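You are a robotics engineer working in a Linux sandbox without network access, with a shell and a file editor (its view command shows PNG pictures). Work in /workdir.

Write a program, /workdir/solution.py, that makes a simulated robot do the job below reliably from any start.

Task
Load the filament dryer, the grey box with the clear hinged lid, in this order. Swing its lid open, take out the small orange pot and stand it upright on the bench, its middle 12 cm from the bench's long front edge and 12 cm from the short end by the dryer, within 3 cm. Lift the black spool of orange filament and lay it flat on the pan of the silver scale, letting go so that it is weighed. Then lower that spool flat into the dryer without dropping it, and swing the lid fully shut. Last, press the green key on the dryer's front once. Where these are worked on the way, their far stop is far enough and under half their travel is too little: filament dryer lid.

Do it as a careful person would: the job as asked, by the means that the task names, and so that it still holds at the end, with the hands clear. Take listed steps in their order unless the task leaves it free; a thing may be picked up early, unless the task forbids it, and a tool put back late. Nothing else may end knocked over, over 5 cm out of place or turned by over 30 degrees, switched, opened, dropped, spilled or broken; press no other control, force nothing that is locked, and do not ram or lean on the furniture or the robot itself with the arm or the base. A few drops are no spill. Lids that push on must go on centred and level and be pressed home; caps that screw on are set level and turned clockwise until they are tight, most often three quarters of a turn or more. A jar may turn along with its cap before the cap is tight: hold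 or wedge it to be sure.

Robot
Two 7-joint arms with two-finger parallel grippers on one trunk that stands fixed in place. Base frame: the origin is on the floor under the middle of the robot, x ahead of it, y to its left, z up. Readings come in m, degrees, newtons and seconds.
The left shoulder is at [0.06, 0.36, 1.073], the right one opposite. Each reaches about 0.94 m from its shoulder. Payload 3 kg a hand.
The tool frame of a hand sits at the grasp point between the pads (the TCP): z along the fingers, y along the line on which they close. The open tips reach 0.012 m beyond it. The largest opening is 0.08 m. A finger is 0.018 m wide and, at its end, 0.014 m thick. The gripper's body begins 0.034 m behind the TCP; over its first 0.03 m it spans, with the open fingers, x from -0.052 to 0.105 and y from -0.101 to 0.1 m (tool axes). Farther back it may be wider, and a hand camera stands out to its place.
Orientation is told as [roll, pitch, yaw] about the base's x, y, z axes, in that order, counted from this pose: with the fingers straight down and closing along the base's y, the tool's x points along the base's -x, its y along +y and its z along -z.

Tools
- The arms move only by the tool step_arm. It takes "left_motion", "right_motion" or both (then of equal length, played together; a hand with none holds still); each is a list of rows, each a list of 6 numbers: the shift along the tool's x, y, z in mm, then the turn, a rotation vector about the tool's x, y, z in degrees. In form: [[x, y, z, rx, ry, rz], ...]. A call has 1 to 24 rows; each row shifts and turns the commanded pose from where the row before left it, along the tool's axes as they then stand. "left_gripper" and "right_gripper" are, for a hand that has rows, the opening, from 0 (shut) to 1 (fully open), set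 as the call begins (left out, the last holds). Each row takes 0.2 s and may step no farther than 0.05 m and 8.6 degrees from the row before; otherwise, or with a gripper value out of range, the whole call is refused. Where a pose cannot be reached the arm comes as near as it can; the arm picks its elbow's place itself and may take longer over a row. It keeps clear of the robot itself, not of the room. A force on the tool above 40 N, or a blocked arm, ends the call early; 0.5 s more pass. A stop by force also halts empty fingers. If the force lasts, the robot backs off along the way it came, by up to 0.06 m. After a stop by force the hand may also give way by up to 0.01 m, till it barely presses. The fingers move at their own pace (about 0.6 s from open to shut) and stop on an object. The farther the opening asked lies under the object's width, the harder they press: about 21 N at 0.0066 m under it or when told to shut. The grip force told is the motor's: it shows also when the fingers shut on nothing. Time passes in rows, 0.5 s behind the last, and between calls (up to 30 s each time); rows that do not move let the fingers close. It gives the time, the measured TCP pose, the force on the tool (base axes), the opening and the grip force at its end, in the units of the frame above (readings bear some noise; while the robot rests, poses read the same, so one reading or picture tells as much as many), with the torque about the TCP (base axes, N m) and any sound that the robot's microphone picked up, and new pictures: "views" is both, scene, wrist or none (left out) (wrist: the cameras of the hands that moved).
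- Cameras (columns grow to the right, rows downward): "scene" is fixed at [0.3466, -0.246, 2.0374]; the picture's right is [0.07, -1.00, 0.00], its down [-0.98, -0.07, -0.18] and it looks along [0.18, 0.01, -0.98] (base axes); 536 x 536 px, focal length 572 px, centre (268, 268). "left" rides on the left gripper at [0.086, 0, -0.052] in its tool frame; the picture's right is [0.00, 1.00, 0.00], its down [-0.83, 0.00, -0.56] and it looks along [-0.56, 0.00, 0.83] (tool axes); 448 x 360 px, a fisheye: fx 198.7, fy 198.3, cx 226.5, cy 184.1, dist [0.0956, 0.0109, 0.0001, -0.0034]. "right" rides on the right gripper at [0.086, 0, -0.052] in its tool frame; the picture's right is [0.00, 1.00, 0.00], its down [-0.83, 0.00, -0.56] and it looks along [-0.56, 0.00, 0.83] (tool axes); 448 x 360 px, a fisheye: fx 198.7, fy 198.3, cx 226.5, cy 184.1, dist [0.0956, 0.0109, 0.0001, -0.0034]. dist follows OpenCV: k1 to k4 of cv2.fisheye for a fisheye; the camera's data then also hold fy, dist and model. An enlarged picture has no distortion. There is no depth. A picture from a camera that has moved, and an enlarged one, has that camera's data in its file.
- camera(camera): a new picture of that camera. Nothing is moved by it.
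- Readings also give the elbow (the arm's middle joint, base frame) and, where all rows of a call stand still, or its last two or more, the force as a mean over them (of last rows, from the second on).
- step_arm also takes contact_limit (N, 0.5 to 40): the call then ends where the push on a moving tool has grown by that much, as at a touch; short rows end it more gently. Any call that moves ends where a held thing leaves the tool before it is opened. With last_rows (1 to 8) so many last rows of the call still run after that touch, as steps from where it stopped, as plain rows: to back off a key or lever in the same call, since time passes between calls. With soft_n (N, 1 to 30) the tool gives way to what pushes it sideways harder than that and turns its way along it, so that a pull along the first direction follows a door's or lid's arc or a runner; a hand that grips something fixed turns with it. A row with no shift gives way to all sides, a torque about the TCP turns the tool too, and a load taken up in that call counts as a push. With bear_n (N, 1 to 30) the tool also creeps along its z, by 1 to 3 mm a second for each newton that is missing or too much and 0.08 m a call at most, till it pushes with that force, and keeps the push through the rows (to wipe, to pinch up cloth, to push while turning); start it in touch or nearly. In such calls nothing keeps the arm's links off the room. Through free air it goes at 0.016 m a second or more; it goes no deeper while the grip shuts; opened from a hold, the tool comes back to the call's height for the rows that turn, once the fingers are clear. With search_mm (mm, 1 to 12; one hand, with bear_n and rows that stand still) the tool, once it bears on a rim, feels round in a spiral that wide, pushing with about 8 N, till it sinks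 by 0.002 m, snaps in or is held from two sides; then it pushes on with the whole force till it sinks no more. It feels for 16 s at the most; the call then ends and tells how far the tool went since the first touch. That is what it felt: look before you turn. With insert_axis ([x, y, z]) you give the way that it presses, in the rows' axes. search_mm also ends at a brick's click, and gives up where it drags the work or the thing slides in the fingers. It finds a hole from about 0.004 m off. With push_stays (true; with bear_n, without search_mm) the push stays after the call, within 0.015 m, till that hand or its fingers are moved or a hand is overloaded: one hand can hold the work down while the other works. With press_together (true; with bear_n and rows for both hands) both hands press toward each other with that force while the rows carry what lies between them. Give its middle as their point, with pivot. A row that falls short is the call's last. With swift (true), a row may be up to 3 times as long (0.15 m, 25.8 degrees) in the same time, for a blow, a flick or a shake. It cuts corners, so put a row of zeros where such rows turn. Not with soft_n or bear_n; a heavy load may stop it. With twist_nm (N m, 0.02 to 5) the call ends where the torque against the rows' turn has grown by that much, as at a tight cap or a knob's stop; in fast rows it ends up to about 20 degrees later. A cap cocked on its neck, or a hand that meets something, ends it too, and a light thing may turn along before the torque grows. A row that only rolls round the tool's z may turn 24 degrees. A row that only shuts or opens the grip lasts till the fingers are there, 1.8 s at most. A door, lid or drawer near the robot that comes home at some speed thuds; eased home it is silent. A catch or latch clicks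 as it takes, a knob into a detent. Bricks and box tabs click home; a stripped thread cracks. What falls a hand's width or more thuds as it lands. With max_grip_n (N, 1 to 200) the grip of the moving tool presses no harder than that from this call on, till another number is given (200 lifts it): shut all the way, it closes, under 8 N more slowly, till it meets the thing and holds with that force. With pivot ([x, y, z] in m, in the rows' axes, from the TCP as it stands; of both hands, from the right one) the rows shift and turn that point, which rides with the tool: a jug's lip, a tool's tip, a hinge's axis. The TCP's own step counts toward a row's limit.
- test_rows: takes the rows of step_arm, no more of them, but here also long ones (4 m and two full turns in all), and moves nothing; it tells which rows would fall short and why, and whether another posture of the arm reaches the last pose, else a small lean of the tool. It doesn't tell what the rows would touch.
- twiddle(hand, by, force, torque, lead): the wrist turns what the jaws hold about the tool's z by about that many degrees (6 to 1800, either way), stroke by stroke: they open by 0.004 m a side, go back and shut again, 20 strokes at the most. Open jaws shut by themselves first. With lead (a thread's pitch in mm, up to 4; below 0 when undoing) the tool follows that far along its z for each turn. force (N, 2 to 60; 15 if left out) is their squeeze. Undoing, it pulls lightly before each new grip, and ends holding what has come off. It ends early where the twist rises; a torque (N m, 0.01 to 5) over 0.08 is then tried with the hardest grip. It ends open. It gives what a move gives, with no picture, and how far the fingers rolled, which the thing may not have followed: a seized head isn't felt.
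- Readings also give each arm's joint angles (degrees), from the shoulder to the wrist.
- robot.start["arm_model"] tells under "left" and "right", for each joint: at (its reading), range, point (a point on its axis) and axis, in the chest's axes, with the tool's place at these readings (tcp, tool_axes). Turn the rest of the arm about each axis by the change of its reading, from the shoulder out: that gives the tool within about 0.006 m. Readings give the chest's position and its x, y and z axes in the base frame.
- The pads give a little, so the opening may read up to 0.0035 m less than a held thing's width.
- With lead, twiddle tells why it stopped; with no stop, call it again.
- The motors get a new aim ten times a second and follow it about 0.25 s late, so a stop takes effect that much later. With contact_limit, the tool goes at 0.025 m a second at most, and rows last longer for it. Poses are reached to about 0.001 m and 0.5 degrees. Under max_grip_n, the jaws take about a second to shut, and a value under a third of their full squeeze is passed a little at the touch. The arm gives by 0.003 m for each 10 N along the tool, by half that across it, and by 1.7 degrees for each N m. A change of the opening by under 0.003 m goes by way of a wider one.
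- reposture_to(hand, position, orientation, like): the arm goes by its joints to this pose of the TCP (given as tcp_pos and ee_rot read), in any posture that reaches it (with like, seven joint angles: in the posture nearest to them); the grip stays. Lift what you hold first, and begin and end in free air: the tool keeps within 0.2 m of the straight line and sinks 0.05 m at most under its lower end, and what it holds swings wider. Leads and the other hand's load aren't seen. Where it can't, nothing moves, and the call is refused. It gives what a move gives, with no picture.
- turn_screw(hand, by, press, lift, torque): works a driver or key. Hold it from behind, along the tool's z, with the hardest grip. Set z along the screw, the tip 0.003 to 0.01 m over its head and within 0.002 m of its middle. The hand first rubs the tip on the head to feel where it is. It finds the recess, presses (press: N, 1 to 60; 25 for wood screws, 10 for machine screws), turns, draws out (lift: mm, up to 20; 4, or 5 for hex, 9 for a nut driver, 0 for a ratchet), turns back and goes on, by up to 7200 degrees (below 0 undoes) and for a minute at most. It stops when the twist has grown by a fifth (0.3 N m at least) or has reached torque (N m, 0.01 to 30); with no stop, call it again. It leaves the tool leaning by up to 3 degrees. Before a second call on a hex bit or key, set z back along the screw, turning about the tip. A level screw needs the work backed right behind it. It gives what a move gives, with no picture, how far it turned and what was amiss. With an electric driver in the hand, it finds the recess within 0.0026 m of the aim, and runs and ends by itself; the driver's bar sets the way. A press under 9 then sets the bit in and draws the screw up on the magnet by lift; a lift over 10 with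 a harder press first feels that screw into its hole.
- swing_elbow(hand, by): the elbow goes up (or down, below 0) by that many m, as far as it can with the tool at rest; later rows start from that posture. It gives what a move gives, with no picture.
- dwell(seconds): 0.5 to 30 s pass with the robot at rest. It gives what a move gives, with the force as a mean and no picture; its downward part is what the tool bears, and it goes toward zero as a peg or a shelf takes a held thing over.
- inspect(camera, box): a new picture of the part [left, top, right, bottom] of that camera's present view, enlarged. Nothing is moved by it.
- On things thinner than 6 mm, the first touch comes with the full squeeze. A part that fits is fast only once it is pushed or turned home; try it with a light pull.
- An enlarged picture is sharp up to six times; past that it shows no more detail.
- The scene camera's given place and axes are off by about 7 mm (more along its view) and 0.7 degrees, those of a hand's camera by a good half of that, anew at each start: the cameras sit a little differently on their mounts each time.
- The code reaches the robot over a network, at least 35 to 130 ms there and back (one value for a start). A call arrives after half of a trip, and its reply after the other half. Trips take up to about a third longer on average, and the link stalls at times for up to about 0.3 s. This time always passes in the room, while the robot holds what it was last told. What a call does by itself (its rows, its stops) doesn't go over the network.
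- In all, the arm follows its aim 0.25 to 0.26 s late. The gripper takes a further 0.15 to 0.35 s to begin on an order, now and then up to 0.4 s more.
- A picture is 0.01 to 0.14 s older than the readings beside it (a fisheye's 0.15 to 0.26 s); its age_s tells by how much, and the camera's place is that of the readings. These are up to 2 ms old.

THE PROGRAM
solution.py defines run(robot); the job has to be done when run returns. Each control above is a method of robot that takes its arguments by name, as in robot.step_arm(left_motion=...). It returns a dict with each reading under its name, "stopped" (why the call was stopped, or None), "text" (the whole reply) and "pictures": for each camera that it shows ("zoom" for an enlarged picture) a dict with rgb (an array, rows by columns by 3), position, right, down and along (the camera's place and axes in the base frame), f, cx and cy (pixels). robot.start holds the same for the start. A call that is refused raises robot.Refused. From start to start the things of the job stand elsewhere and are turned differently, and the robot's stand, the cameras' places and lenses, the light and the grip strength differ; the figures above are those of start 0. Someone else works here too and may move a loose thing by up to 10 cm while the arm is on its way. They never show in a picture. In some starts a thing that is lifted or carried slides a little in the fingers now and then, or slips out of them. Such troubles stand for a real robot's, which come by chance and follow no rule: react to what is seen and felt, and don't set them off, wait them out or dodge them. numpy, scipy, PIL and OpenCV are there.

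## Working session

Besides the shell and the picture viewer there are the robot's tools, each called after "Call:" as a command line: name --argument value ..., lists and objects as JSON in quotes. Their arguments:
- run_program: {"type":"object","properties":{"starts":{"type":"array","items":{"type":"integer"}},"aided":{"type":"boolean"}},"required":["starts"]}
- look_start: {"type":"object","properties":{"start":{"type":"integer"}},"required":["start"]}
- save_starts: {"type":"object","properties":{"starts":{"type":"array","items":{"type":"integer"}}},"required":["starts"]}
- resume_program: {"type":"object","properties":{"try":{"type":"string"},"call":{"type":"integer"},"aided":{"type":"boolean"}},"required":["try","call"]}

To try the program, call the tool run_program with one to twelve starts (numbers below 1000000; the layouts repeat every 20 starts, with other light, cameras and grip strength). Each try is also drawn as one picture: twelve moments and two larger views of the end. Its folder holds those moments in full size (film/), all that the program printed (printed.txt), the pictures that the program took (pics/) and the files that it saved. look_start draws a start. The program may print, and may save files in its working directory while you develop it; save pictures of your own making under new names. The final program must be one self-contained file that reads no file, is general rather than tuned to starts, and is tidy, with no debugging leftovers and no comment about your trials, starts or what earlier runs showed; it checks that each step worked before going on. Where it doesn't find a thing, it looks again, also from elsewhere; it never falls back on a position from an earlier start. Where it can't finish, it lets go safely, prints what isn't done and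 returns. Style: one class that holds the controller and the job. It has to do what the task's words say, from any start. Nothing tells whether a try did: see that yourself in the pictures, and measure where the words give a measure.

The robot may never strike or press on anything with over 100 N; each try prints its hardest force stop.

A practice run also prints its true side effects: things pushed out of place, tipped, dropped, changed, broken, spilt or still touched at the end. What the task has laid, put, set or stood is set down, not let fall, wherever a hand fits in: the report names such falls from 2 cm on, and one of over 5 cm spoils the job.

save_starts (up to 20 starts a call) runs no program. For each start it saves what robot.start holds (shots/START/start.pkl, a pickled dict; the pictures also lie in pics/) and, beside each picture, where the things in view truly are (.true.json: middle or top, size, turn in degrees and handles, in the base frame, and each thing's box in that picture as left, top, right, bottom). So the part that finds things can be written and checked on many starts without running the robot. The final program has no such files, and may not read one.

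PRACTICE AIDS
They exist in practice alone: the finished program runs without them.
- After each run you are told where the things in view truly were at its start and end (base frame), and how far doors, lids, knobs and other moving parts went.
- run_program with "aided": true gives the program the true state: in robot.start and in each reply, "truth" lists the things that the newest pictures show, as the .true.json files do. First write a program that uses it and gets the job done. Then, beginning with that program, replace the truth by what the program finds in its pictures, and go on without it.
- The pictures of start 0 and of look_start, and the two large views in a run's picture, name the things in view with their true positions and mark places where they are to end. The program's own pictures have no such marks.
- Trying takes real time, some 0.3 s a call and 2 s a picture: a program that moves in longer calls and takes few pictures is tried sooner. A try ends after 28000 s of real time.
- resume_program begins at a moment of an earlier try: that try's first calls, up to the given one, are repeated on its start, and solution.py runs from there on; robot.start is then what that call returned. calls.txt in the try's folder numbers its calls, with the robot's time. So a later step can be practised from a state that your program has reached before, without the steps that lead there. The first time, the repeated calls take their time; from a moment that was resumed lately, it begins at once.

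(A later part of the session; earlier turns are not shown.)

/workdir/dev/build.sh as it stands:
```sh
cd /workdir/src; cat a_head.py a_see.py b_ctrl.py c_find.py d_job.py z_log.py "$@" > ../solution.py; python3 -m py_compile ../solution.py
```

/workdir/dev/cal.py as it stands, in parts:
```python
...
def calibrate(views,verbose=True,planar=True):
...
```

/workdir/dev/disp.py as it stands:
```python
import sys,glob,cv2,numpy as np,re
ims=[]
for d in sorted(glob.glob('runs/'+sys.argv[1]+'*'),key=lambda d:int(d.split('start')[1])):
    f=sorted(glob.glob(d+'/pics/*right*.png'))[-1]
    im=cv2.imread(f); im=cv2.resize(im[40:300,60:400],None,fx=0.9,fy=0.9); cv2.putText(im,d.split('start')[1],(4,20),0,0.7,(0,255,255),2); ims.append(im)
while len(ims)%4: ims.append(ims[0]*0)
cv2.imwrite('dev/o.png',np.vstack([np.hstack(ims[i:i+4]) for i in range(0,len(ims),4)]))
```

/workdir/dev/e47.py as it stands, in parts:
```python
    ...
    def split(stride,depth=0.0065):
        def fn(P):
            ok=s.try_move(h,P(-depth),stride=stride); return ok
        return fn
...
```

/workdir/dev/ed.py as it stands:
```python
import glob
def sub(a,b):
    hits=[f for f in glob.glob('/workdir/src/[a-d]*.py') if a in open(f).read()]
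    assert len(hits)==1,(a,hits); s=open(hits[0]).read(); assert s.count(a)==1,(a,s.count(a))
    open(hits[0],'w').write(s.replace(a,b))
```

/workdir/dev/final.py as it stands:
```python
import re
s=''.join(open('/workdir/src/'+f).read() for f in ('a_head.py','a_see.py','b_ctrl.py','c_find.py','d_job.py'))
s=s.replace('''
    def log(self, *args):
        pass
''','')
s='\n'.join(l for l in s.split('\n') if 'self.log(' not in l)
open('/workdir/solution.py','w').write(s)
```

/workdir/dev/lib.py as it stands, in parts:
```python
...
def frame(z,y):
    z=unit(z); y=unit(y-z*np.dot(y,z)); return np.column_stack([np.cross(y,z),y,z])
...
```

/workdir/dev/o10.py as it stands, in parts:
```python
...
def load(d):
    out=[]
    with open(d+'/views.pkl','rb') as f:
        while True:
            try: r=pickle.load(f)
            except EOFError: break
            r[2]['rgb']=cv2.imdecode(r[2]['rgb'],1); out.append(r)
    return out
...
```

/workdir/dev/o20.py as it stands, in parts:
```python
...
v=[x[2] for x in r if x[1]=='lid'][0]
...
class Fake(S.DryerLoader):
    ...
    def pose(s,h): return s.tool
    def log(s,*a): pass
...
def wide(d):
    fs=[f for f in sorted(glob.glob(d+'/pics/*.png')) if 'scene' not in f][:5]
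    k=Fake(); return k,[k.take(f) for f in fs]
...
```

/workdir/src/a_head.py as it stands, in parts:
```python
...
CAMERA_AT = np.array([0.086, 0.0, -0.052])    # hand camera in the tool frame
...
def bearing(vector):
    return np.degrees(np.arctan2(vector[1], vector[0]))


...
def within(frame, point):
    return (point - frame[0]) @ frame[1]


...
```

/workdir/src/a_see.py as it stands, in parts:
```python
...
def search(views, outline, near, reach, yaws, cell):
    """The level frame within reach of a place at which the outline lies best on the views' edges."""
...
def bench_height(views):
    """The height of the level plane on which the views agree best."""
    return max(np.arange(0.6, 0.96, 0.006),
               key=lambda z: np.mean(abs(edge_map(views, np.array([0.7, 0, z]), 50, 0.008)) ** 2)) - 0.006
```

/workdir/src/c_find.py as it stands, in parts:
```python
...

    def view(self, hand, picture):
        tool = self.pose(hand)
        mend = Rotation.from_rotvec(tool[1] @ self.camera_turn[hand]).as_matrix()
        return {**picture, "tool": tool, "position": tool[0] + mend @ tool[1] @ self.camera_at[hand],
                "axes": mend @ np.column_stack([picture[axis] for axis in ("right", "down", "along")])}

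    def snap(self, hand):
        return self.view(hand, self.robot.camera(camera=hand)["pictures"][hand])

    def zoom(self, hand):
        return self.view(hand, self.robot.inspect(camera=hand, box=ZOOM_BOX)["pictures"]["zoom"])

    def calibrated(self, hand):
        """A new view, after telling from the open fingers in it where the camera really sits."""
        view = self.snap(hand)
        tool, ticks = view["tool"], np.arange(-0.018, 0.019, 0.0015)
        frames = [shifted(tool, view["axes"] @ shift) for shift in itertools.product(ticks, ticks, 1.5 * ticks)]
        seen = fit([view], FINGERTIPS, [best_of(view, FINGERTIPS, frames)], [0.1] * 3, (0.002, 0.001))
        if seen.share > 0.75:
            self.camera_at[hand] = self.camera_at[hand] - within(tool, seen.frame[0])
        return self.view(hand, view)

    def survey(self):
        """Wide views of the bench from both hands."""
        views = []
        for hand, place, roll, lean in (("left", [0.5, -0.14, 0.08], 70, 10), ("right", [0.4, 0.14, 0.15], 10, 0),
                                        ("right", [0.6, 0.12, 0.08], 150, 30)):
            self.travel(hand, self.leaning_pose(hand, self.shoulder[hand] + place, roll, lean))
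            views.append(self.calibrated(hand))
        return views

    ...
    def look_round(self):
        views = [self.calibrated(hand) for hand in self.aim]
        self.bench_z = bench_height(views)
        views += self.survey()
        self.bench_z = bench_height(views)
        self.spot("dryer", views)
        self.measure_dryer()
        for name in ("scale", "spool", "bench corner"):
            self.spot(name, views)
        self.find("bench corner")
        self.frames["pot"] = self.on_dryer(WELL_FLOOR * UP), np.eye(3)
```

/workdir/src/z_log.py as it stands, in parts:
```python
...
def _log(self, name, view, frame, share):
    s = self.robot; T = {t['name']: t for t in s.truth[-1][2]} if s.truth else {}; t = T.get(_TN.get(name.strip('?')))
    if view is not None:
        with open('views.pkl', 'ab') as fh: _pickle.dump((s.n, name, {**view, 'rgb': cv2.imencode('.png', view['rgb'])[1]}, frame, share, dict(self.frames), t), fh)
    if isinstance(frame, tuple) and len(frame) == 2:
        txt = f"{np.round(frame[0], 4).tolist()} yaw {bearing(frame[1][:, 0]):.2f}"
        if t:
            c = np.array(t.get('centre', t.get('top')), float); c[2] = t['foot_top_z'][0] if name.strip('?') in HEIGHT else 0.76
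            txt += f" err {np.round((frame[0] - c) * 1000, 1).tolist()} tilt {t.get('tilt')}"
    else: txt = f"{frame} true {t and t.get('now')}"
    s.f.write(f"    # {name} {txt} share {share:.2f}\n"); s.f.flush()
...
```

```bash
cd /workdir/dev; python3 - <<'E'
from ed import sub
sub('''    def view(self, hand, picture):
        tool = self.pose(hand)
''','''    def view(self, hand, picture):
        """A picture with the tool's pose when it was taken and the camera's, as well as that is known now."""
        tool = picture.get("tool") or self.pose(hand)
''')
sub('''        return {**picture, "tool": tool, "position"''','''        return {**picture, "hand": hand, "tool": tool, "position"''')
sub('''    def calibrated(self, hand):
        """A new view, after telling from the open fingers in it where the camera really sits."""
        view = self.snap(hand)
''','''    def calibrate(self, hand, views):
        """Tell where the camera sits from the open fingers, which stay dark in the lightest mix of its views."""
        own = [view for view in views if view["hand"] == hand]
        self.camera_at[hand] = CAMERA_AT
        view = self.view(hand, {**own[0], "rgb": np.max([view["rgb"] for view in own], axis=0)})
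''')
sub('''        if seen.share > 0.75:
            self.camera_at[hand] = self.camera_at[hand] - within(tool, seen.frame[0])
        return self.view(hand, view)
''','''        self.log("camera", None, (hand, (within(tool, seen.frame[0]) * -1000).round(1).tolist()), seen.share)
        if seen.share > 0.75:
            self.camera_at[hand] = CAMERA_AT - within(tool, seen.frame[0])
''')
sub('views.append(self.calibrated(hand))','views.append(self.snap(hand))')
sub('''        views = [self.calibrated(hand) for hand in self.aim]
        self.bench_z = bench_height(views)
        views += self.survey()
''','''        views = [self.snap(hand) for hand in self.aim]
        self.bench_z = bench_height(views)
        views += self.survey()
        for hand in self.aim:
            self.calibrate(hand, views)
        views = [self.view(view["hand"], view) for view in views]
''')
E
sed -i 's/if isinstance(frame, tuple) and len(frame) == 2:/if isinstance(frame, tuple) and len(frame) == 2 and name != "camera":/' ../src/z_log.py
bash build.sh; cat > o23.py <<'E'
import sys,pickle,numpy as np,glob
from o20 import *
W=pickle.load(open('/tmp/wide.pkl','rb'))
for d in [d for d in W if '044' not in d][int(sys.argv[1])::2]:
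    views=[{**v,'hand':h} for v,h in zip(W[d][0],('left','right','left','right','right'))]
    k=Fake(); out=[]; k.log=lambda n,v,f,s: out.append(f"{f[0][0]} {f[1]} {s:.2f}")
    z0=S.bench_height([k.view(v['hand'],v) for v in views[:2]])
    for h in ('left','right'): k.calibrate(h,views)
    old=[np.round((S.within(v['tool'],v['position'])-S.CAMERA_AT)*1000,1).tolist() for v in views[:2]]
    views=[k.view(v['hand'],v) for v in views]; z=S.bench_height(views)
    f=S.search(views,S.SHUT_DRYER,np.array([0.65,0,z]),0.6,np.arange(0,360,4),0.004)
    print(d[5:],*out,'old',*old,'z %.3f %.3f'%(z0,z),f[0][:2].round(2),round(S.bearing(f[1][:,0])),flush=True)
E
(OMP_NUM_THREADS=1 timeout 560 python3 o23.py 0 > /tmp/a.txt &  OMP_NUM_THREADS=1 timeout 560 python3 o23.py 1 > /tmp/b.txt; wait); cat /tmp/a.txt /tmp/b.txt
```

```text
036_start14 l [0.3, 4.2, 1.2] 0.93 r [0.1, -5.1, -5.9] 0.94 old [0.3, 4.2, 1.2] [0.2, -5.2, -5.9] z 0.774 0.762 [ 0.9  -0.44] 44
036_start22 l [-2.0, 1.8, 2.8] 0.94 r [-0.8, 0.6, 3.6] 0.93 old [-2.1, 1.8, 2.8] [-0.9, 0.7, 3.6] z 0.774 0.762 [ 0.9  -0.44] 44
036_start26 l [2.2, -0.9, -8.7] 0.94 r [3.0, -3.8, -3.8] 0.94 old [2.2, -0.9, -8.8] [3.0, -3.8, -3.9] z 0.756 0.762 [ 0.9  -0.44] 44
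036_start28 l [4.0, 2.4, -1.1] 0.95 r [5.7, 0.4, -8.8] 0.93 old [3.9, 2.4, -1.1] [5.6, 0.3, -8.8] z 0.756 0.762 [ 0.91 -0.44] 44
036_start31 l [-3.0, -0.4, 1.0] 0.94 r [4.7, 3.1, -4.9] 0.93 old [-3.0, -0.4, 1.0] [4.7, 3.1, -5.0] z 0.762 0.768 [ 0.86 -0.46] -44
050_start40 l [-0.5, -2.0, 1.3] 0.93 r [4.0, 3.4, -7.2] 0.93 old [-0.5, -2.0, 1.3] [4.0, 3.5, -7.3] z 0.750 0.768 [ 0.87 -0.47] 44
050_start45 l [-0.5, 0.8, 4.0] 0.96 r [6.3, 0.6, -8.6] 0.92 old [-0.5, 0.7, 4.0] [6.3, 0.6, -8.8] z 0.762 0.762 [ 0.91 -0.44] 44
050_start53 l [2.9, -1.1, -3.2] 0.94 r [6.0, -0.3, -6.1] 0.93 old [2.9, -1.1, -3.3] [5.9, -0.3, -6.2] z 0.756 0.762 [ 0.9  -0.44] 44
050_start56 l [-0.2, 0.0, -4.1] 0.94 r [-3.2, 0.9, 1.4] 0.93 old [-0.2, 0.0, -4.1] [-3.2, 0.9, 1.4] z 0.756 0.762 [ 0.9  -0.44] 44
050_start58 l [-3.7, -2.5, 5.9] 0.92 r [-0.3, -0.7, -6.5] 0.94 old [-3.6, -2.5, 5.9] [-0.3, -0.6, -6.6] z 0.768 0.768 [ 0.9  -0.44] 44
052_start100 l [-0.5, -0.6, 1.5] 0.94 r [-7.1, -1.4, 5.6] 0.97 old [-0.6, -0.6, 1.5] [-7.2, -1.4, 5.5] z 0.768 0.768 [ 0.86 -0.47] 44
052_start102 l [0.7, -2.2, -5.2] 0.93 r [0.1, -4.5, -5.6] 0.92 old [0.7, -2.2, -5.2] [0.1, -4.5, -5.6] z 0.750 0.768 [ 0.9  -0.44] 44
052_start104 l [2.5, 0.9, -5.7] 0.95 r [3.0, -3.6, -4.4] 0.93 old [2.5, 0.9, -5.7] [3.0, -3.6, -4.4] z 0.768 0.774 [ 0.86 -0.47] 44
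052_start106 l [2.0, -3.1, -1.9] 0.93 r [2.6, -1.4, -7.5] 0.93 old [2.0, -3.1, -1.9] [2.6, -1.4, -7.5] z 0.762 0.774 [ 0.9  -0.44] 44
052_start108 l [-1.9, -2.1, 1.8] 0.96 r [-4.6, 3.8, 3.9] 0.97 old [-2.0, -2.1, 1.8] [-4.6, 3.9, 3.8] z 0.750 0.768 [ 0.9  -0.44] 44
036_start21 l [1.9, -0.9, -2.6] 0.93 r [-2.3, -2.5, 1.7] 0.93 old [1.9, -0.9, -2.6] [-2.3, -2.5, 1.7] z 0.756 0.756 [ 0.91 -0.44] 44
036_start24 l [-1.4, 1.7, -2.7] 0.93 r [-5.6, 2.4, 4.6] 0.94 old [-1.4, 1.7, -2.8] [-5.6, 2.4, 4.6] z 0.762 0.762 [ 0.87 -0.47] 44
036_start27 l [1.6, -1.7, -8.6] 0.93 r [-7.5, 2.6, 5.3] 0.93 old [1.5, -1.7, -8.6] [-7.6, 2.6, 5.3] z 0.756 0.762 [ 0.9  -0.44] 44
036_start30 l [-5.5, 6.5, 1.3] 0.91 r [-3.8, 1.1, 3.0] 0.93 old [-5.5, 6.4, 1.3] [-3.8, 1.1, 3.0] z 0.774 0.762 [ 0.9  -0.44] 44
036_start32 l [3.2, -3.3, -4.7] 0.93 r [-4.7, 0.6, -3.1] 0.93 old [3.1, -3.4, -4.7] [-4.7, 0.7, -3.2] z 0.762 0.762 [ 0.9  -0.44] 44
050_start43 l [3.7, -3.6, -1.1] 0.94 r [-3.1, 4.1, 2.7] 0.95 old [3.6, -3.6, -1.1] [-3.2, 4.1, 2.6] z 0.750 0.756 [ 0.91 -0.44] 44
050_start52 l [1.6, 1.6, -1.4] 0.93 r [0.2, -2.7, -0.3] 0.93 old [1.6, 1.6, -1.4] [0.1, -2.7, -0.3] z 0.774 0.762 [ 0.9  -0.44] 44
050_start55 l [-0.8, 3.7, 2.8] 0.92 r [4.8, 0.2, -5.9] 0.94 old [-0.8, 3.7, 2.8] [4.8, 0.2, -5.9] z 0.780 0.768 [ 0.86 -0.46] -44
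050_start57 l [2.3, -1.8, -5.4] 0.95 r [-0.3, 0.4, -4.3] 0.92 old [2.3, -1.8, -5.3] [-0.3, 0.4, -4.3] z 0.756 0.762 [ 0.9  -0.44] 44
050_start59 l [-1.0, -2.9, 1.8] 0.93 r [1.4, 0.0, -6.0] 0.94 old [-1.0, -2.9, 1.8] [1.4, 0.1, -6.2] z 0.750 0.762 [ 0.91 -0.44] 44
052_start101 l [-0.9, -1.4, -0.6] 0.93 r [-0.6, 2.6, -1.5] 0.93 old [-0.8, -1.4, -0.6] [-0.6, 2.6, -1.6] z 0.762 0.762 [ 0.9  -0.44] 44
052_start103 l [3.3, -3.1, -5.9] 0.93 r [3.1, 2.2, -5.8] 0.93 old [3.3, -3.1, -5.9] [3.0, 2.2, -5.9] z 0.756 0.762 [ 0.9  -0.44] 44
052_start105 l [-4.8, 2.2, 0.3] 0.96 r [2.3, 0.9, -2.8] 0.93 old [-4.7, 2.2, 0.3] [2.1, 0.9, -2.7] z 0.768 0.762 [ 0.9  -0.44] 44
052_start107 l [1.8, 2.0, -5.9] 0.97 r [1.1, -1.5, 2.1] 0.93 old [1.7, 2.0, -5.9] [1.1, -1.5, 2.1] z 0.762 0.762 [ 0.9  -0.44] 44
052_start109 l [-1.8, 1.0, 0.0] 0.93 r [-1.8, 5.1, 7.5] 0.95 old [-1.8, 1.0, 0.0] [-1.7, 5.1, 7.4] z 0.768 0.768 [ 0.9 -0.5] 44
```

Call:
run_program --starts '[101,55,31]' --aided true

```text
start 101: the program ran to its end; ended at 386 s after 164 calls; force stops 0; side effects: none; picture: runs/056_start101/film.png
truly, at the start (base frame, m): filament dryer lid middle [0.901, -0.434, 0.879], turned to -0.0 degrees (shut 0.0, open 100.0); printed desiccant pot middle [0.877, -0.41, 0.824], turned -135.0 degrees; bench front strip top [1.004, 0.552, 0.76], turned -135.0 degrees; part-used orange filament spool middle [0.62, 0.18, 0.792], turned -155.0 degrees; kitchen scale pan top [0.819, -0.041, 0.778], turned -135.0 degrees; filament dryer well top [0.905, -0.438, 0.794], turned -135.0 degrees; filament dryer key middle [0.752, -0.387, 0.823], slid to -0.0 (shut 0.0, open 0.003)
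truly, at the end (base frame, m): filament dryer lid middle [0.901, -0.434, 0.879], turned to -0.0 degrees (shut 0.0, open 100.0); printed desiccant pot middle [0.411, -0.028, 0.79], turned -113.0 degrees; bench front strip top [1.004, 0.552, 0.76], turned -135.0 degrees; part-used orange filament spool middle [0.905, -0.437, 0.826], turned -137.0 degrees; kitchen scale pan top [0.819, -0.041, 0.778], turned -135.0 degrees; filament dryer well top [0.905, -0.438, 0.794], turned -135.0 degrees; filament dryer key middle [0.752, -0.387, 0.823], slid to -0.0 (shut 0.0, open 0.003); cleaning cloth middle [0.587, -0.212, 0.763], its own corners [[0.58, -0.104, 0.761], [0.575, -0.109, 0.763], [0.579, -0.111, 0.764], [0.583, -0.111, 0.766]], 27% lying open; marker pen cap middle [0.703, -0.33, 0.769], turned 51.0 degrees
truly, parts that move: filament dryer lid turns from 0 (shut) to 100 (open) degrees: -0 at the start, -0 to 84.1 on the way, -0 at the end; filament dryer key slides from 0 (shut) to 3 (open) mm: -0 at the start, -0 to 3 on the way, -0 at the end; kitchen scale tare button slides from 0 (shut) to 2 (open) mm: -0 at the start, -0 to -0 on the way, -0 at the end
The dryer is loaded and switched on.

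start 55: the program ran to its end; ended at 386 s after 163 calls; force stops 0; side effects: none; picture: runs/056_start55/film.png
truly, at the start (base frame, m): filament dryer lid middle [0.866, -0.47, 0.879], turned to -0.0 degrees (shut 0.0, open 100.0); printed desiccant pot middle [0.842, -0.445, 0.824], turned -135.0 degrees; bench front strip top [0.969, 0.516, 0.76], turned -135.0 degrees; part-used orange filament spool middle [0.604, 0.207, 0.792], turned 58.0 degrees; kitchen scale pan top [0.783, -0.076, 0.778], turned -135.0 degrees; filament dryer well top [0.87, -0.474, 0.794], turned -135.0 degrees; filament dryer key middle [0.716, -0.422, 0.823], slid to -0.0 (shut 0.0, open 0.003)
truly, at the end (base frame, m): filament dryer lid middle [0.866, -0.47, 0.879], turned to -0.0 degrees (shut 0.0, open 100.0); printed desiccant pot middle [0.373, -0.066, 0.79], turned -94.0 degrees; bench front strip top [0.969, 0.516, 0.76], turned -135.0 degrees; part-used orange filament spool middle [0.87, -0.474, 0.826], turned 44.0 degrees; kitchen scale pan top [0.783, -0.076, 0.778], turned -135.0 degrees; filament dryer well top [0.87, -0.474, 0.794], turned -135.0 degrees; filament dryer key middle [0.716, -0.422, 0.823], slid to -0.0 (shut 0.0, open 0.003); cleaning cloth middle [0.552, -0.247, 0.763], its own corners [[0.545, -0.14, 0.761], [0.54, -0.144, 0.763], [0.543, -0.146, 0.764], [0.548, -0.147, 0.766]], 27% lying open; marker pen cap middle [0.667, -0.365, 0.769], turned 51.0 degrees
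truly, parts that move: filament dryer lid turns from 0 (shut) to 100 (open) degrees: -0 at the start, -0 to 84.4 on the way, -0 at the end; filament dryer key slides from 0 (shut) to 3 (open) mm: -0 at the start, -0 to 3 on the way, -0 at the end; kitchen scale tare button slides from 0 (shut) to 2 (open) mm: -0 at the start, -0 to -0 on the way, -0 at the end
The dryer is loaded and switched on.

start 31: the program ran to its end; ended at 393 s after 159 calls; force stops 0; side effects: none; picture: runs/056_start31/film.png
truly, at the start (base frame, m): filament dryer lid middle [0.866, -0.47, 0.879], turned to -0.0 degrees (shut 0.0, open 100.0); printed desiccant pot middle [0.841, -0.445, 0.824], turned -135.0 degrees; bench front strip top [0.969, 0.516, 0.76], turned -135.0 degrees; part-used orange filament spool middle [0.565, 0.172, 0.792], turned 122.0 degrees; kitchen scale pan top [0.783, -0.076, 0.778], turned -135.0 degrees; filament dryer well top [0.87, -0.474, 0.794], turned -135.0 degrees; filament dryer key middle [0.716, -0.422, 0.823], slid to -0.0 (shut 0.0, open 0.003)
truly, at the end (base frame, m): filament dryer lid middle [0.866, -0.47, 0.879], turned to -0.0 degrees (shut 0.0, open 100.0); printed desiccant pot middle [0.371, -0.064, 0.79], turned -96.0 degrees; bench front strip top [0.969, 0.516, 0.76], turned -135.0 degrees; part-used orange filament spool middle [0.868, -0.473, 0.826], turned 109.0 degrees; kitchen scale pan top [0.783, -0.076, 0.778], turned -135.0 degrees; filament dryer well top [0.87, -0.474, 0.794], turned -135.0 degrees; filament dryer key middle [0.716, -0.422, 0.823], slid to -0.0 (shut 0.0, open 0.003); cleaning cloth middle [0.552, -0.247, 0.763], its own corners [[0.545, -0.14, 0.761], [0.54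, -0.144, 0.763], [0.543, -0.146, 0.764], [0.548, -0.147, 0.766]], 27% lying open; marker pen cap middle [0.667, -0.365, 0.769], turned 51.0 degrees
truly, parts that move: filament dryer lid turns from 0 (shut) to 100 (open) degrees: -0 at the start, -0 to 84.3 on the way, -0 at the end; filament dryer key slides from 0 (shut) to 3 (open) mm: -0 at the start, -0 to 3 on the way, -0 at the end; kitchen scale tare button slides from 0 (shut) to 2 (open) mm: -0 at the start, -0 to -0 on the way, -0 at the end
The dryer is loaded and switched on.
```

```bash
cd /workdir; grep '#' runs/056_start55/log.txt | head -18 | cut -c1-140; grep -h 'set_fingers' runs/056_start55/log.txt | sed 's/ p=.* w=/ w=/; s/ q=.*//' | awk '{print $1,$2,$3,$5,$6}' | tr '\n' ';'; python3 dev/final.py; python3 -m py_compile solution.py; python3 -m pyflakes solution.py 2>&1 | head; awk 'length>120' solution.py; grep -n 'log\b\|truth\|open(' solution.py; wc -l solution.py
```

```text
    # camera ('left', [-0.8, 3.5, 2.8]) true None share 0.95
    # camera ('right', [4.8, 0.0, -5.9]) true None share 0.93
    # dryer [0.8684, -0.4747, 0.759] yaw 44.59 err [-1.6, -0.7, -1.0] tilt None share 0.91
    # dryer [0.8684, -0.4746, 0.7591] yaw 134.57 err [-1.6, -0.6, -0.9] tilt None share 0.65
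    # dryer [0.8684, -0.4746, 0.759] yaw -135.47 err [-1.6, -0.6, -1.0] tilt None share 0.66
    # dryer [0.8684, -0.4746, 0.7589] yaw -45.47 err [-1.6, -0.6, -1.1] tilt None share 0.63
    # dryer [0.8687, -0.4741, 0.7579] yaw 44.68 err [-1.3, -0.1, -2.1] tilt None share 0.82
    # dryer [0.8716, -0.4738, 0.7543] yaw 134.49 err [1.6, 0.2, -5.7] tilt None share 0.73
    # dryer [0.869, -0.4773, 0.7616] yaw -135.47 err [-1.0, -3.3, 1.6] tilt None share 0.72
    # dryer [0.8672, -0.4779, 0.7555] yaw -45.49 err [-2.8, -3.9, -4.5] tilt None share 0.63
    # dryer [0.8697, -0.4726, 0.759] yaw 44.64 err [-0.3, 1.4, -1.0] tilt None share 0.88
    # dryer [0.8711, -0.472, 0.759] yaw 45.03 err [1.1, 2.0, -1.0] tilt None share 0.69
    # dryer* [0.8698, -0.4741, 0.7595] yaw 44.64 err [-0.2, -0.1, -0.5] tilt None share 0.92
    # turn [0.23, 0.19, 0.04] true None share 0.00
    # bench corner [0.2066, -0.0628, 0.7595] yaw -45.46 share 0.62
    # dryer [0.8702, -0.4745, 0.7595] yaw 44.73 err [0.2, -0.5, -0.5] tilt None share 0.93
    # dryer [0.8707, -0.4745, 0.7595] yaw 44.89 err [0.7, -0.5, -0.5] tilt None share 0.82
    # shut 0 true None share 0.93
25 open_lid>follow_lid>set_fingers step_arm t=76.5 w=0.0131/0.3;27 open_lid>follow_lid>set_fingers step_arm t=80.2 w=0.0201/0.9;29 open_lid>follow_lid>set_fingers step_arm t=83.3 w=0.0507/0.0;47 stand_pot>carry>pick_up>set_fingers step_arm t=133.5 w=0.0332/0.1;48 stand_pot>carry>pick_up>set_fingers dwell t=134.8 w=0.0332/0.1;57 stand_pot>carry>let_go>set_fingers step_arm t=152.0 w=0.0/18.7;72 weigh_spool>carry>pick_up>set_fingers step_arm t=186.3 w=0.0256/0.2;73 weigh_spool>carry>pick_up>set_fingers dwell t=187.5 w=0.0255/0.0;82 weigh_spool>carry>let_go>set_fingers step_arm t=202.3 w=0.0001/18.2;99 load_spool>carry>pick_up>set_fingers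 step_arm t=235.9 w=0.0258/0.0;100 load_spool>carry>pick_up>set_fingers dwell t=237.1 w=0.0258/0.0;111 load_spool>carry>let_go>set_fingers step_arm t=256.5 w=0.0002/18.8;125 shut_lid>set_fingers step_arm t=282.3 w=0.003/10.8;126 shut_lid>set_fingers dwell t=283.6 w=0.003/10.8;128 shut_lid>follow_lid>set_fingers step_arm t=290.6 w=0.0497/0.1;131 shut_lid>follow_lid>set_fingers step_arm t=304.7 w=0.0207/0.7;133 shut_lid>follow_lid>set_fingers step_arm t=307.8 w=0.013/0.7;135 shut_lid>follow_lid>set_fingers step_arm t=311.9 w=0.0593/0.0;
python3.13: No module named pyflakes
169:    """The colours, on a log scale, in which a view shows a table of points; NaN out of its sight."""
181:    return np.log(np.maximum(colours, 0) + 20)
688:    def lid_is_open(self):
882:    def keep_lid_open(self):
888:            self.keep_lid_open()
901:        self.keep_lid_open()
978 solution.py
```

Call:
run_program --starts '[110,111,112,113,114,115,116,117,118,119]'

```text
start 110: the program ran to its end; ended at 378 s after 164 calls; force stops 0; side effects: none; picture: runs/057_start110/film.png
truly, at the start (base frame, m): filament dryer lid middle [0.901, -0.434, 0.879], turned to -0.0 degrees (shut 0.0, open 100.0); printed desiccant pot middle [0.877, -0.41, 0.824], turned -135.0 degrees; bench front strip top [1.004, 0.552, 0.76], turned -135.0 degrees; part-used orange filament spool middle [0.682, 0.198, 0.792], turned 46.0 degrees; kitchen scale pan top [0.819, -0.041, 0.778], turned -135.0 degrees; filament dryer well top [0.905, -0.438, 0.794], turned -135.0 degrees; filament dryer key middle [0.752, -0.387, 0.823], slid to -0.0 (shut 0.0, open 0.003)
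truly, at the end (base frame, m): filament dryer lid middle [0.901, -0.434, 0.879], turned to -0.0 degrees (shut 0.0, open 100.0); printed desiccant pot middle [0.413, -0.028, 0.79], turned -114.0 degrees; bench front strip top [1.004, 0.552, 0.76], turned -135.0 degrees; part-used orange filament spool middle [0.902, -0.44, 0.826], turned 10.0 degrees; kitchen scale pan top [0.819, -0.041, 0.778], turned -135.0 degrees; filament dryer well top [0.905, -0.438, 0.794], turned -135.0 degrees; filament dryer key middle [0.752, -0.387, 0.823], slid to -0.0 (shut 0.0, open 0.003); cleaning cloth middle [0.587, -0.212, 0.763], its own corners [[0.58, -0.104, 0.761], [0.575, -0.109, 0.763], [0.579, -0.111, 0.764], [0.583, -0.111, 0.766]], 27% lying open; marker pen cap middle [0.703, -0.33, 0.769], turned 51.0 degrees
truly, parts that move: filament dryer lid turns from 0 (shut) to 100 (open) degrees: -0 at the start, -0 to 84.2 on the way, -0 at the end; filament dryer key slides from 0 (shut) to 3 (open) mm: -0 at the start, -0 to 3 on the way, -0 at the end; kitchen scale tare button slides from 0 (shut) to 2 (open) mm: -0 at the start, -0 to -0 on the way, -0 at the end
The dryer is loaded and switched on.

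start 111: the program ran to its end; ended at 414 s after 175 calls; force stops 0; side effects: none; picture: runs/057_start111/film.png
truly, at the start (base frame, m): filament dryer lid middle [0.866, -0.47, 0.879], turned to -0.0 degrees (shut 0.0, open 100.0); printed desiccant pot middle [0.842, -0.445, 0.824], turned -135.0 degrees; bench front strip top [0.969, 0.516, 0.76], turned -135.0 degrees; part-used orange filament spool middle [0.565, 0.172, 0.792], turned 122.0 degrees; kitchen scale pan top [0.783, -0.076, 0.778], turned -135.0 degrees; filament dryer well top [0.87, -0.474, 0.794], turned -135.0 degrees; filament dryer key middle [0.716, -0.422, 0.823], slid to -0.0 (shut 0.0, open 0.003)
truly, at the end (base frame, m): filament dryer lid middle [0.866, -0.47, 0.879], turned to -0.0 degrees (shut 0.0, open 100.0); printed desiccant pot middle [0.369, -0.064, 0.79], turned -99.0 degrees; bench front strip top [0.969, 0.516, 0.76], turned -135.0 degrees; part-used orange filament spool middle [0.871, -0.473, 0.826], turned 113.0 degrees; kitchen scale pan top [0.783, -0.076, 0.778], turned -135.0 degrees; filament dryer well top [0.87, -0.474, 0.794], turned -135.0 degrees; filament dryer key middle [0.716, -0.422, 0.823], slid to -0.0 (shut 0.0, open 0.003); cleaning cloth middle [0.552, -0.247, 0.763], its own corners [[0.545, -0.14, 0.761], [0.54, -0.144, 0.763], [0.543, -0.146, 0.764], [0.548, -0.147, 0.766]], 27% lying open; marker pen cap middle [0.667, -0.365, 0.769], turned 51.0 degrees
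truly, parts that move: filament dryer lid turns from 0 (shut) to 100 (open) degrees: -0 at the start, -0 to 84.8 on the way, -0 at the end; filament dryer key slides from 0 (shut) to 3 (open) mm: -0 at the start, -0 to 3 on the way, -0 at the end; kitchen scale tare button slides from 0 (shut) to 2 (open) mm: -0 at the start, -0 to -0 on the way, -0 at the end
The dryer is loaded and switched on.

start 112: the program ran to its end; ended at 406 s after 175 calls; force stops 0; side effects: none; picture: runs/057_start112/film.png
truly, at the start (base frame, m): filament dryer lid middle [0.901, -0.434, 0.879], turned to -0.0 degrees (shut 0.0, open 100.0); printed desiccant pot middle [0.877, -0.41, 0.824], turned -135.0 degrees; bench front strip top [1.004, 0.552, 0.76], turned -135.0 degrees; part-used orange filament spool middle [0.713, 0.282, 0.792], turned 14.0 degrees; kitchen scale pan top [0.819, -0.041, 0.778], turned -135.0 degrees; filament dryer well top [0.905, -0.438, 0.794], turned -135.0 degrees
truly, at the end (base frame, m): filament dryer lid middle [0.901, -0.434, 0.879], turned to -0.0 degrees (shut 0.0, open 100.0); printed desiccant pot middle [0.408, -0.027, 0.79], turned -121.0 degrees; bench front strip top [1.004, 0.552, 0.76], turned -135.0 degrees; part-used orange filament spool middle [0.901, -0.439, 0.826], turned -55.0 degrees; kitchen scale pan top [0.819, -0.041, 0.778], turned -135.0 degrees; filament dryer well top [0.905, -0.438, 0.794], turned -135.0 degrees; filament dryer key middle [0.752, -0.387, 0.823], slid to -0.0 (shut 0.0, open 0.003); cleaning cloth middle [0.587, -0.212, 0.763], its own corners [[0.58, -0.104, 0.761], [0.575, -0.109, 0.763], [0.579, -0.111, 0.764], [0.583, -0.111, 0.766]], 27% lying open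; marker pen cap middle [0.703, -0.33, 0.769], turned 51.0 degrees
truly, parts that move: filament dryer lid turns from 0 (shut) to 100 (open) degrees: -0 at the start, -0 to 84.1 on the way, -0 at the end; filament dryer key slides from 0 (shut) to 3 (open) mm: -0 at the start, -0 to 3 on the way, -0 at the end; kitchen scale tare button slides from 0 (shut) to 2 (open) mm: -0 at the start, -0 to -0 on the way, -0 at the end
The dryer is loaded and switched on.

start 113: the program ran to its end; ended at 382 s after 167 calls; force stops 0; side effects: none; picture: runs/057_start113/film.png
truly, at the start (base frame, m): filament dryer lid middle [0.901, -0.434, 0.879], turned to -0.0 degrees (shut 0.0, open 100.0); printed desiccant pot middle [0.877, -0.41, 0.824], turned -135.0 degrees; bench front strip top [1.004, 0.552, 0.76], turned -135.0 degrees; part-used orange filament spool middle [0.604, 0.195, 0.792], turned 139.0 degrees; kitchen scale pan top [0.819, -0.041, 0.778], turned -135.0 degrees; filament dryer well top [0.905, -0.438, 0.794], turned -135.0 degrees; filament dryer key middle [0.752, -0.387, 0.823], slid to -0.0 (shut 0.0, open 0.003)
truly, at the end (base frame, m): filament dryer lid middle [0.901, -0.434, 0.879], turned to -0.0 degrees (shut 0.0, open 100.0); printed desiccant pot middle [0.412, -0.027, 0.79], turned -119.0 degrees; bench front strip top [1.004, 0.552, 0.76], turned -135.0 degrees; part-used orange filament spool middle [0.904, -0.439, 0.826], turned 162.0 degrees; kitchen scale pan top [0.819, -0.041, 0.778], turned -135.0 degrees; filament dryer well top [0.905, -0.438, 0.794], turned -135.0 degrees; filament dryer key middle [0.752, -0.387, 0.823], slid to -0.0 (shut 0.0, open 0.003); cleaning cloth middle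 [0.587, -0.212, 0.763], its own corners [[0.58, -0.104, 0.761], [0.575, -0.109, 0.763], [0.579, -0.111, 0.764], [0.583, -0.111, 0.766]], 27% lying open; marker pen cap middle [0.703, -0.33, 0.769], turned 51.0 degrees
truly, parts that move: filament dryer lid turns from 0 (shut) to 100 (open) degrees: -0 at the start, -0 to 84.3 on the way, -0 at the end; filament dryer key slides from 0 (shut) to 3 (open) mm: -0 at the start, -0 to 3 on the way, -0 at the end; kitchen scale tare button slides from 0 (shut) to 2 (open) mm: -0 at the start, -0 to -0 on the way, -0 at the end
The dryer is loaded and switched on.

start 114: the program ran to its end; ended at 401 s after 170 calls; force stops 0; side effects: none; picture: runs/057_start114/film.png
truly, at the start (base frame, m): filament dryer lid middle [0.901, -0.434, 0.879], turned to -0.0 degrees (shut 0.0, open 100.0); printed desiccant pot middle [0.877, -0.41, 0.824], turned -135.0 degrees; bench front strip top [1.004, 0.552, 0.76], turned -135.0 degrees; part-used orange filament spool middle [0.758, 0.337, 0.792], turned -112.0 degrees; kitchen scale pan top [0.819, -0.041, 0.778], turned -135.0 degrees; filament dryer well top [0.905, -0.438, 0.794], turned -135.0 degrees
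truly, at the end (base frame, m): filament dryer lid middle [0.901, -0.434, 0.879], turned to -0.0 degrees (shut 0.0, open 100.0); printed desiccant pot middle [0.413, -0.027, 0.79], turned -131.0 degrees; bench front strip top [1.004, 0.552, 0.76], turned -135.0 degrees; part-used orange filament spool middle [0.906, -0.437, 0.826], turned 172.0 degrees; kitchen scale pan top [0.819, -0.041, 0.778], turned -135.0 degrees; filament dryer well top [0.905, -0.438, 0.794], turned -135.0 degrees; filament dryer key middle [0.752, -0.387, 0.823], slid to -0.0 (shut 0.0, open 0.003); cleaning cloth middle [0.587, -0.212, 0.763], its own corners [[0.58, -0.104, 0.761], [0.575, -0.109, 0.763], [0.579, -0.111, 0.764], [0.583, -0.111, 0.766]], 27% lying open; marker pen cap middle [0.703, -0.33, 0.769], turned 51.0 degrees
truly, parts that move: filament dryer lid turns from 0 (shut) to 100 (open) degrees: -0 at the start, -0 to 83.8 on the way, -0 at the end; filament dryer key slides from 0 (shut) to 3 (open) mm: -0 at the start, -0 to 3 on the way, -0 at the end; kitchen scale tare button slides from 0 (shut) to 2 (open) mm: -0 at the start, -0 to -0 on the way, -0 at the end
The dryer is loaded and switched on.

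start 115: the program ran to its end; ended at 408 s after 175 calls; force stops 0; side effects: none; picture: runs/057_start115/film.png
truly, at the start (base frame, m): filament dryer lid middle [0.866, -0.47, 0.879], turned to -0.0 degrees (shut 0.0, open 100.0); printed desiccant pot middle [0.842, -0.445, 0.824], turned -135.0 degrees; bench front strip top [0.969, 0.516, 0.76], turned -135.0 degrees; part-used orange filament spool middle [0.604, 0.207, 0.792], turned 58.0 degrees; kitchen scale pan top [0.783, -0.076, 0.778], turned -135.0 degrees; filament dryer well top [0.87, -0.474, 0.794], turned -135.0 degrees; filament dryer key middle [0.716, -0.422, 0.823], slid to -0.0 (shut 0.0, open 0.003)
truly, at the end (base frame, m): filament dryer lid middle [0.866, -0.47, 0.879], turned to -0.0 degrees (shut 0.0, open 100.0); printed desiccant pot middle [0.376, -0.063, 0.79], turned -86.0 degrees; bench front strip top [0.969, 0.516, 0.76], turned -135.0 degrees; part-used orange filament spool middle [0.871, -0.471, 0.826], turned 47.0 degrees; kitchen scale pan top [0.783, -0.076, 0.778], turned -135.0 degrees; filament dryer well top [0.87, -0.474, 0.794], turned -135.0 degrees; filament dryer key middle [0.717, -0.422, 0.823], slid to -0.0 (shut 0.0, open 0.003); cleaning cloth middle [0.552, -0.247, 0.763], its own corners [[0.545, -0.14, 0.761], [0.54, -0.144, 0.763], [0.543, -0.146, 0.764], [0.548, -0.147, 0.766]], 27% lying open; marker pen cap middle [0.667, -0.365, 0.769], turned 51.0 degrees
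truly, parts that move: filament dryer lid turns from 0 (shut) to 100 (open) degrees: -0 at the start, -0 to 84.3 on the way, -0 at the end; filament dryer key slides from 0 (shut) to 3 (open) mm: -0 at the start, -0 to 3 on the way, -0 at the end; kitchen scale tare button slides from 0 (shut) to 2 (open) mm: -0 at the start, -0 to -0 on the way, -0 at the end
The dryer is loaded and switched on.

start 116: the program ran to its end; ended at 382 s after 161 calls; force stops 0; side effects: none; picture: runs/057_start116/film.png
truly, at the start (base frame, m): filament dryer lid middle [0.901, -0.434, 0.879], turned to -0.0 degrees (shut 0.0, open 100.0); printed desiccant pot middle [0.877, -0.41, 0.824], turned -135.0 degrees; bench front strip top [1.004, 0.552, 0.76], turned -135.0 degrees; part-used orange filament spool middle [0.552, 0.143, 0.792], turned 120.0 degrees; kitchen scale pan top [0.819, -0.041, 0.778], turned -135.0 degrees; filament dryer well top [0.905, -0.438, 0.794], turned -135.0 degrees; filament dryer key middle [0.752, -0.387, 0.823], slid to -0.0 (shut 0.0, open 0.003)
truly, at the end (base frame, m): filament dryer lid middle [0.901, -0.434, 0.879], turned to -0.0 degrees (shut 0.0, open 100.0); printed desiccant pot middle [0.413, -0.029, 0.79], turned -118.0 degrees; bench front strip top [1.004, 0.552, 0.76], turned -135.0 degrees; part-used orange filament spool middle [0.904, -0.441, 0.826], turned 144.0 degrees; kitchen scale pan top [0.819, -0.041, 0.778], turned -135.0 degrees; filament dryer well top [0.905, -0.438, 0.794], turned -135.0 degrees; filament dryer key middle [0.752, -0.387, 0.823], slid to -0.0 (shut 0.0, open 0.003); cleaning cloth middle [0.587, -0.212, 0.763], its own corners [[0.58, -0.104, 0.761],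 [0.575, -0.109, 0.763], [0.579, -0.111, 0.764], [0.583, -0.111, 0.766]], 27% lying open; marker pen cap middle [0.703, -0.329, 0.769], turned 51.0 degrees
truly, parts that move: filament dryer lid turns from 0 (shut) to 100 (open) degrees: -0 at the start, -0 to 84.4 on the way, -0 at the end; filament dryer key slides from 0 (shut) to 3 (open) mm: -0 at the start, -0 to 3 on the way, -0 at the end; kitchen scale tare button slides from 0 (shut) to 2 (open) mm: -0 at the start, -0 to -0 on the way, -0 at the end
The dryer is loaded and switched on.

start 117: the program ran to its end; ended at 380 s after 166 calls; force stops 0; side effects: none; picture: runs/057_start117/film.png
truly, at the start (base frame, m): filament dryer lid middle [0.901, -0.434, 0.879], turned to -0.0 degrees (shut 0.0, open 100.0); printed desiccant pot middle [0.877, -0.41, 0.824], turned -135.0 degrees; bench front strip top [1.004, 0.552, 0.76], turned -135.0 degrees; part-used orange filament spool middle [0.59, 0.161, 0.792], turned 155.0 degrees; kitchen scale pan top [0.819, -0.041, 0.778], turned -135.0 degrees; filament dryer well top [0.905, -0.438, 0.794], turned -135.0 degrees; filament dryer key middle [0.752, -0.387, 0.823], slid to -0.0 (shut 0.0, open 0.003)
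truly, at the end (base frame, m): filament dryer lid middle [0.901, -0.434, 0.879], turned to -0.0 degrees (shut 0.0, open 100.0); printed desiccant pot middle [0.414, -0.03, 0.79], turned -127.0 degrees; bench front strip top [1.004, 0.552, 0.76], turned -135.0 degrees; part-used orange filament spool middle [0.903, -0.439, 0.826], turned 165.0 degrees; kitchen scale pan top [0.819, -0.041, 0.778], turned -135.0 degrees; filament dryer well top [0.905, -0.438, 0.794], turned -135.0 degrees; filament dryer key middle [0.752, -0.387, 0.823], slid to -0.0 (shut 0.0, open 0.003); cleaning cloth middle [0.587, -0.212, 0.763], its own corners [[0.58, -0.104, 0.761], [0.575, -0.109, 0.763], [0.579, -0.111, 0.764], [0.583, -0.111, 0.766]], 27% lying open; marker pen cap middle [0.703, -0.329, 0.769], turned 51.0 degrees
truly, parts that move: filament dryer lid turns from 0 (shut) to 100 (open) degrees: -0 at the start, -0 to 84.3 on the way, -0 at the end; filament dryer key slides from 0 (shut) to 3 (open) mm: -0 at the start, -0 to 3 on the way, -0 at the end; kitchen scale tare button slides from 0 (shut) to 2 (open) mm: -0 at the start, -0 to -0 on the way, -0 at the end
The dryer is loaded and switched on.

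start 118: the program ran to its end; ended at 389 s after 162 calls; force stops 0; side effects: none; picture: runs/057_start118/film.png
truly, at the start (base frame, m): filament dryer lid middle [0.901, -0.434, 0.879], turned to -0.0 degrees (shut 0.0, open 100.0); printed desiccant pot middle [0.877, -0.41, 0.824], turned -135.0 degrees; bench front strip top [1.004, 0.552, 0.76], turned -135.0 degrees; part-used orange filament spool middle [0.53, 0.088, 0.792], turned -127.0 degrees; kitchen scale pan top [0.819, -0.041, 0.778], turned -135.0 degrees; filament dryer well top [0.905, -0.438, 0.794], turned -135.0 degrees; filament dryer key middle [0.752, -0.387, 0.823], slid to -0.0 (shut 0.0, open 0.003)
truly, at the end (base frame, m): filament dryer lid middle [0.901, -0.434, 0.879], turned to -0.0 degrees (shut 0.0, open 100.0); printed desiccant pot middle [0.411, -0.028, 0.79], turned -118.0 degrees; bench front strip top [1.004, 0.552, 0.76], turned -135.0 degrees; part-used orange filament spool middle [0.903, -0.441, 0.826], turned -111.0 degrees; kitchen scale pan top [0.819, -0.041, 0.778], turned -135.0 degrees; filament dryer well top [0.905, -0.438, 0.794], turned -135.0 degrees; filament dryer key middle [0.752, -0.387, 0.823], slid to -0.0 (shut 0.0, open 0.003); cleaning cloth middle [0.587, -0.212, 0.763], its own corners [[0.58, -0.104, 0.761], [0.575, -0.109, 0.763], [0.579, -0.111, 0.764], [0.583, -0.111, 0.766]], 27% lying open; marker pen cap middle [0.703, -0.329, 0.769], turned 51.0 degrees
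truly, parts that move: filament dryer lid turns from 0 (shut) to 100 (open) degrees: -0 at the start, -0 to 83.7 on the way, -0 at the end; filament dryer key slides from 0 (shut) to 3 (open) mm: -0 at the start, -0 to 3 on the way, -0 at the end; kitchen scale tare button slides from 0 (shut) to 2 (open) mm: -0 at the start, -0 to -0 on the way, -0 at the end
The dryer is loaded and switched on.

start 119: the program ran to its end; ended at 404 s after 169 calls; force stops 0; side effects: none; picture: runs/057_start119/film.png
truly, at the start (base frame, m): filament dryer lid middle [0.901, -0.434, 0.879], turned to -0.0 degrees (shut 0.0, open 100.0); printed desiccant pot middle [0.877, -0.41, 0.824], turned -135.0 degrees; bench front strip top [1.004, 0.552, 0.76], turned -135.0 degrees; part-used orange filament spool middle [0.74, 0.267, 0.792], turned -141.0 degrees; kitchen scale pan top [0.819, -0.041, 0.778], turned -135.0 degrees; filament dryer well top [0.905, -0.438, 0.794], turned -135.0 degrees; filament dryer key middle [0.752, -0.387, 0.823], slid to -0.0 (shut 0.0, open 0.003)
truly, at the end (base frame, m): filament dryer lid middle [0.901, -0.434, 0.879], turned to -0.0 degrees (shut 0.0, open 100.0); printed desiccant pot middle [0.412, -0.027, 0.79], turned -118.0 degrees; bench front strip top [1.004, 0.552, 0.76], turned -135.0 degrees; part-used orange filament spool middle [0.909, -0.438, 0.826], turned 170.0 degrees; kitchen scale pan top [0.819, -0.041, 0.778], turned -135.0 degrees; filament dryer well top [0.905, -0.438, 0.794], turned -135.0 degrees; filament dryer key middle [0.752, -0.387, 0.823], slid to -0.0 (shut 0.0, open 0.003); cleaning cloth middle [0.587, -0.212, 0.763], its own corners [[0.58, -0.104, 0.761],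 [0.575, -0.109, 0.763], [0.579, -0.111, 0.764], [0.583, -0.111, 0.766]], 27% lying open; marker pen cap middle [0.703, -0.329, 0.769], turned 51.0 degrees
truly, parts that move: filament dryer lid turns from 0 (shut) to 100 (open) degrees: -0 at the start, -0 to 84.2 on the way, -0 at the end; filament dryer key slides from 0 (shut) to 3 (open) mm: -0 at the start, -0 to 3 on the way, -0 at the end; kitchen scale tare button slides from 0 (shut) to 2 (open) mm: -0 at the start, -0 to -0 on the way, -0 at the end
The dryer is loaded and switched on.
```

```bash
cd /workdir; python3 dev/disp.py 057; cp dev/o.png dev/s.png; cat > dev/weigh.py <<'E'
import sys,glob,json,cv2,numpy as np,re
ims=[]
for d in sorted(glob.glob(f'/workdir/runs/{sys.argv[1]}*')):
    calls=[l.split() for l in open(d+'/calls.txt')]
    # the long dwell after the spool is let go, then the next enlarged picture
    k=[i for i,c in enumerate(calls) if c[-1]=='dwell' and float(c[1])-float(calls[i-1][1])>1.9][-1]
    nz=sum(c[-1]=='inspect' for c in calls[:k])
    f=sorted(glob.glob(d+'/pics/*zoom.png'))[nz]
    im=cv2.resize(cv2.imread(f),(300,300),interpolation=cv2.INTER_AREA); cv2.putText(im,d.split('start')[1],(3,20),0,.7,(0,255,255),2); ims.append(im)
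    last=[i for i,c in enumerate(calls) if c[-1]=='camera'][-3:]
    print(d[-3:],'last camera calls',last,'of',len(calls))
while len(ims)%5: ims.append(0*ims[0])
cv2.imwrite('/workdir/dev/o.png',np.vstack([np.hstack(ims[i:i+5]) for i in range(0,len(ims),5)]))
E
python3 dev/weigh.py 057
```

```text
110 last camera calls [123, 149, 160] of 164
111 last camera calls [132, 159, 171] of 175
112 last camera calls [130, 160, 171] of 175
113 last camera calls [120, 150, 163] of 167
114 last camera calls [127, 154, 166] of 170
115 last camera calls [131, 159, 171] of 175
116 last camera calls [118, 145, 157] of 161
117 last camera calls [123, 150, 162] of 166
118 last camera calls [121, 147, 158] of 162
119 last camera calls [126, 154, 165] of 169
```

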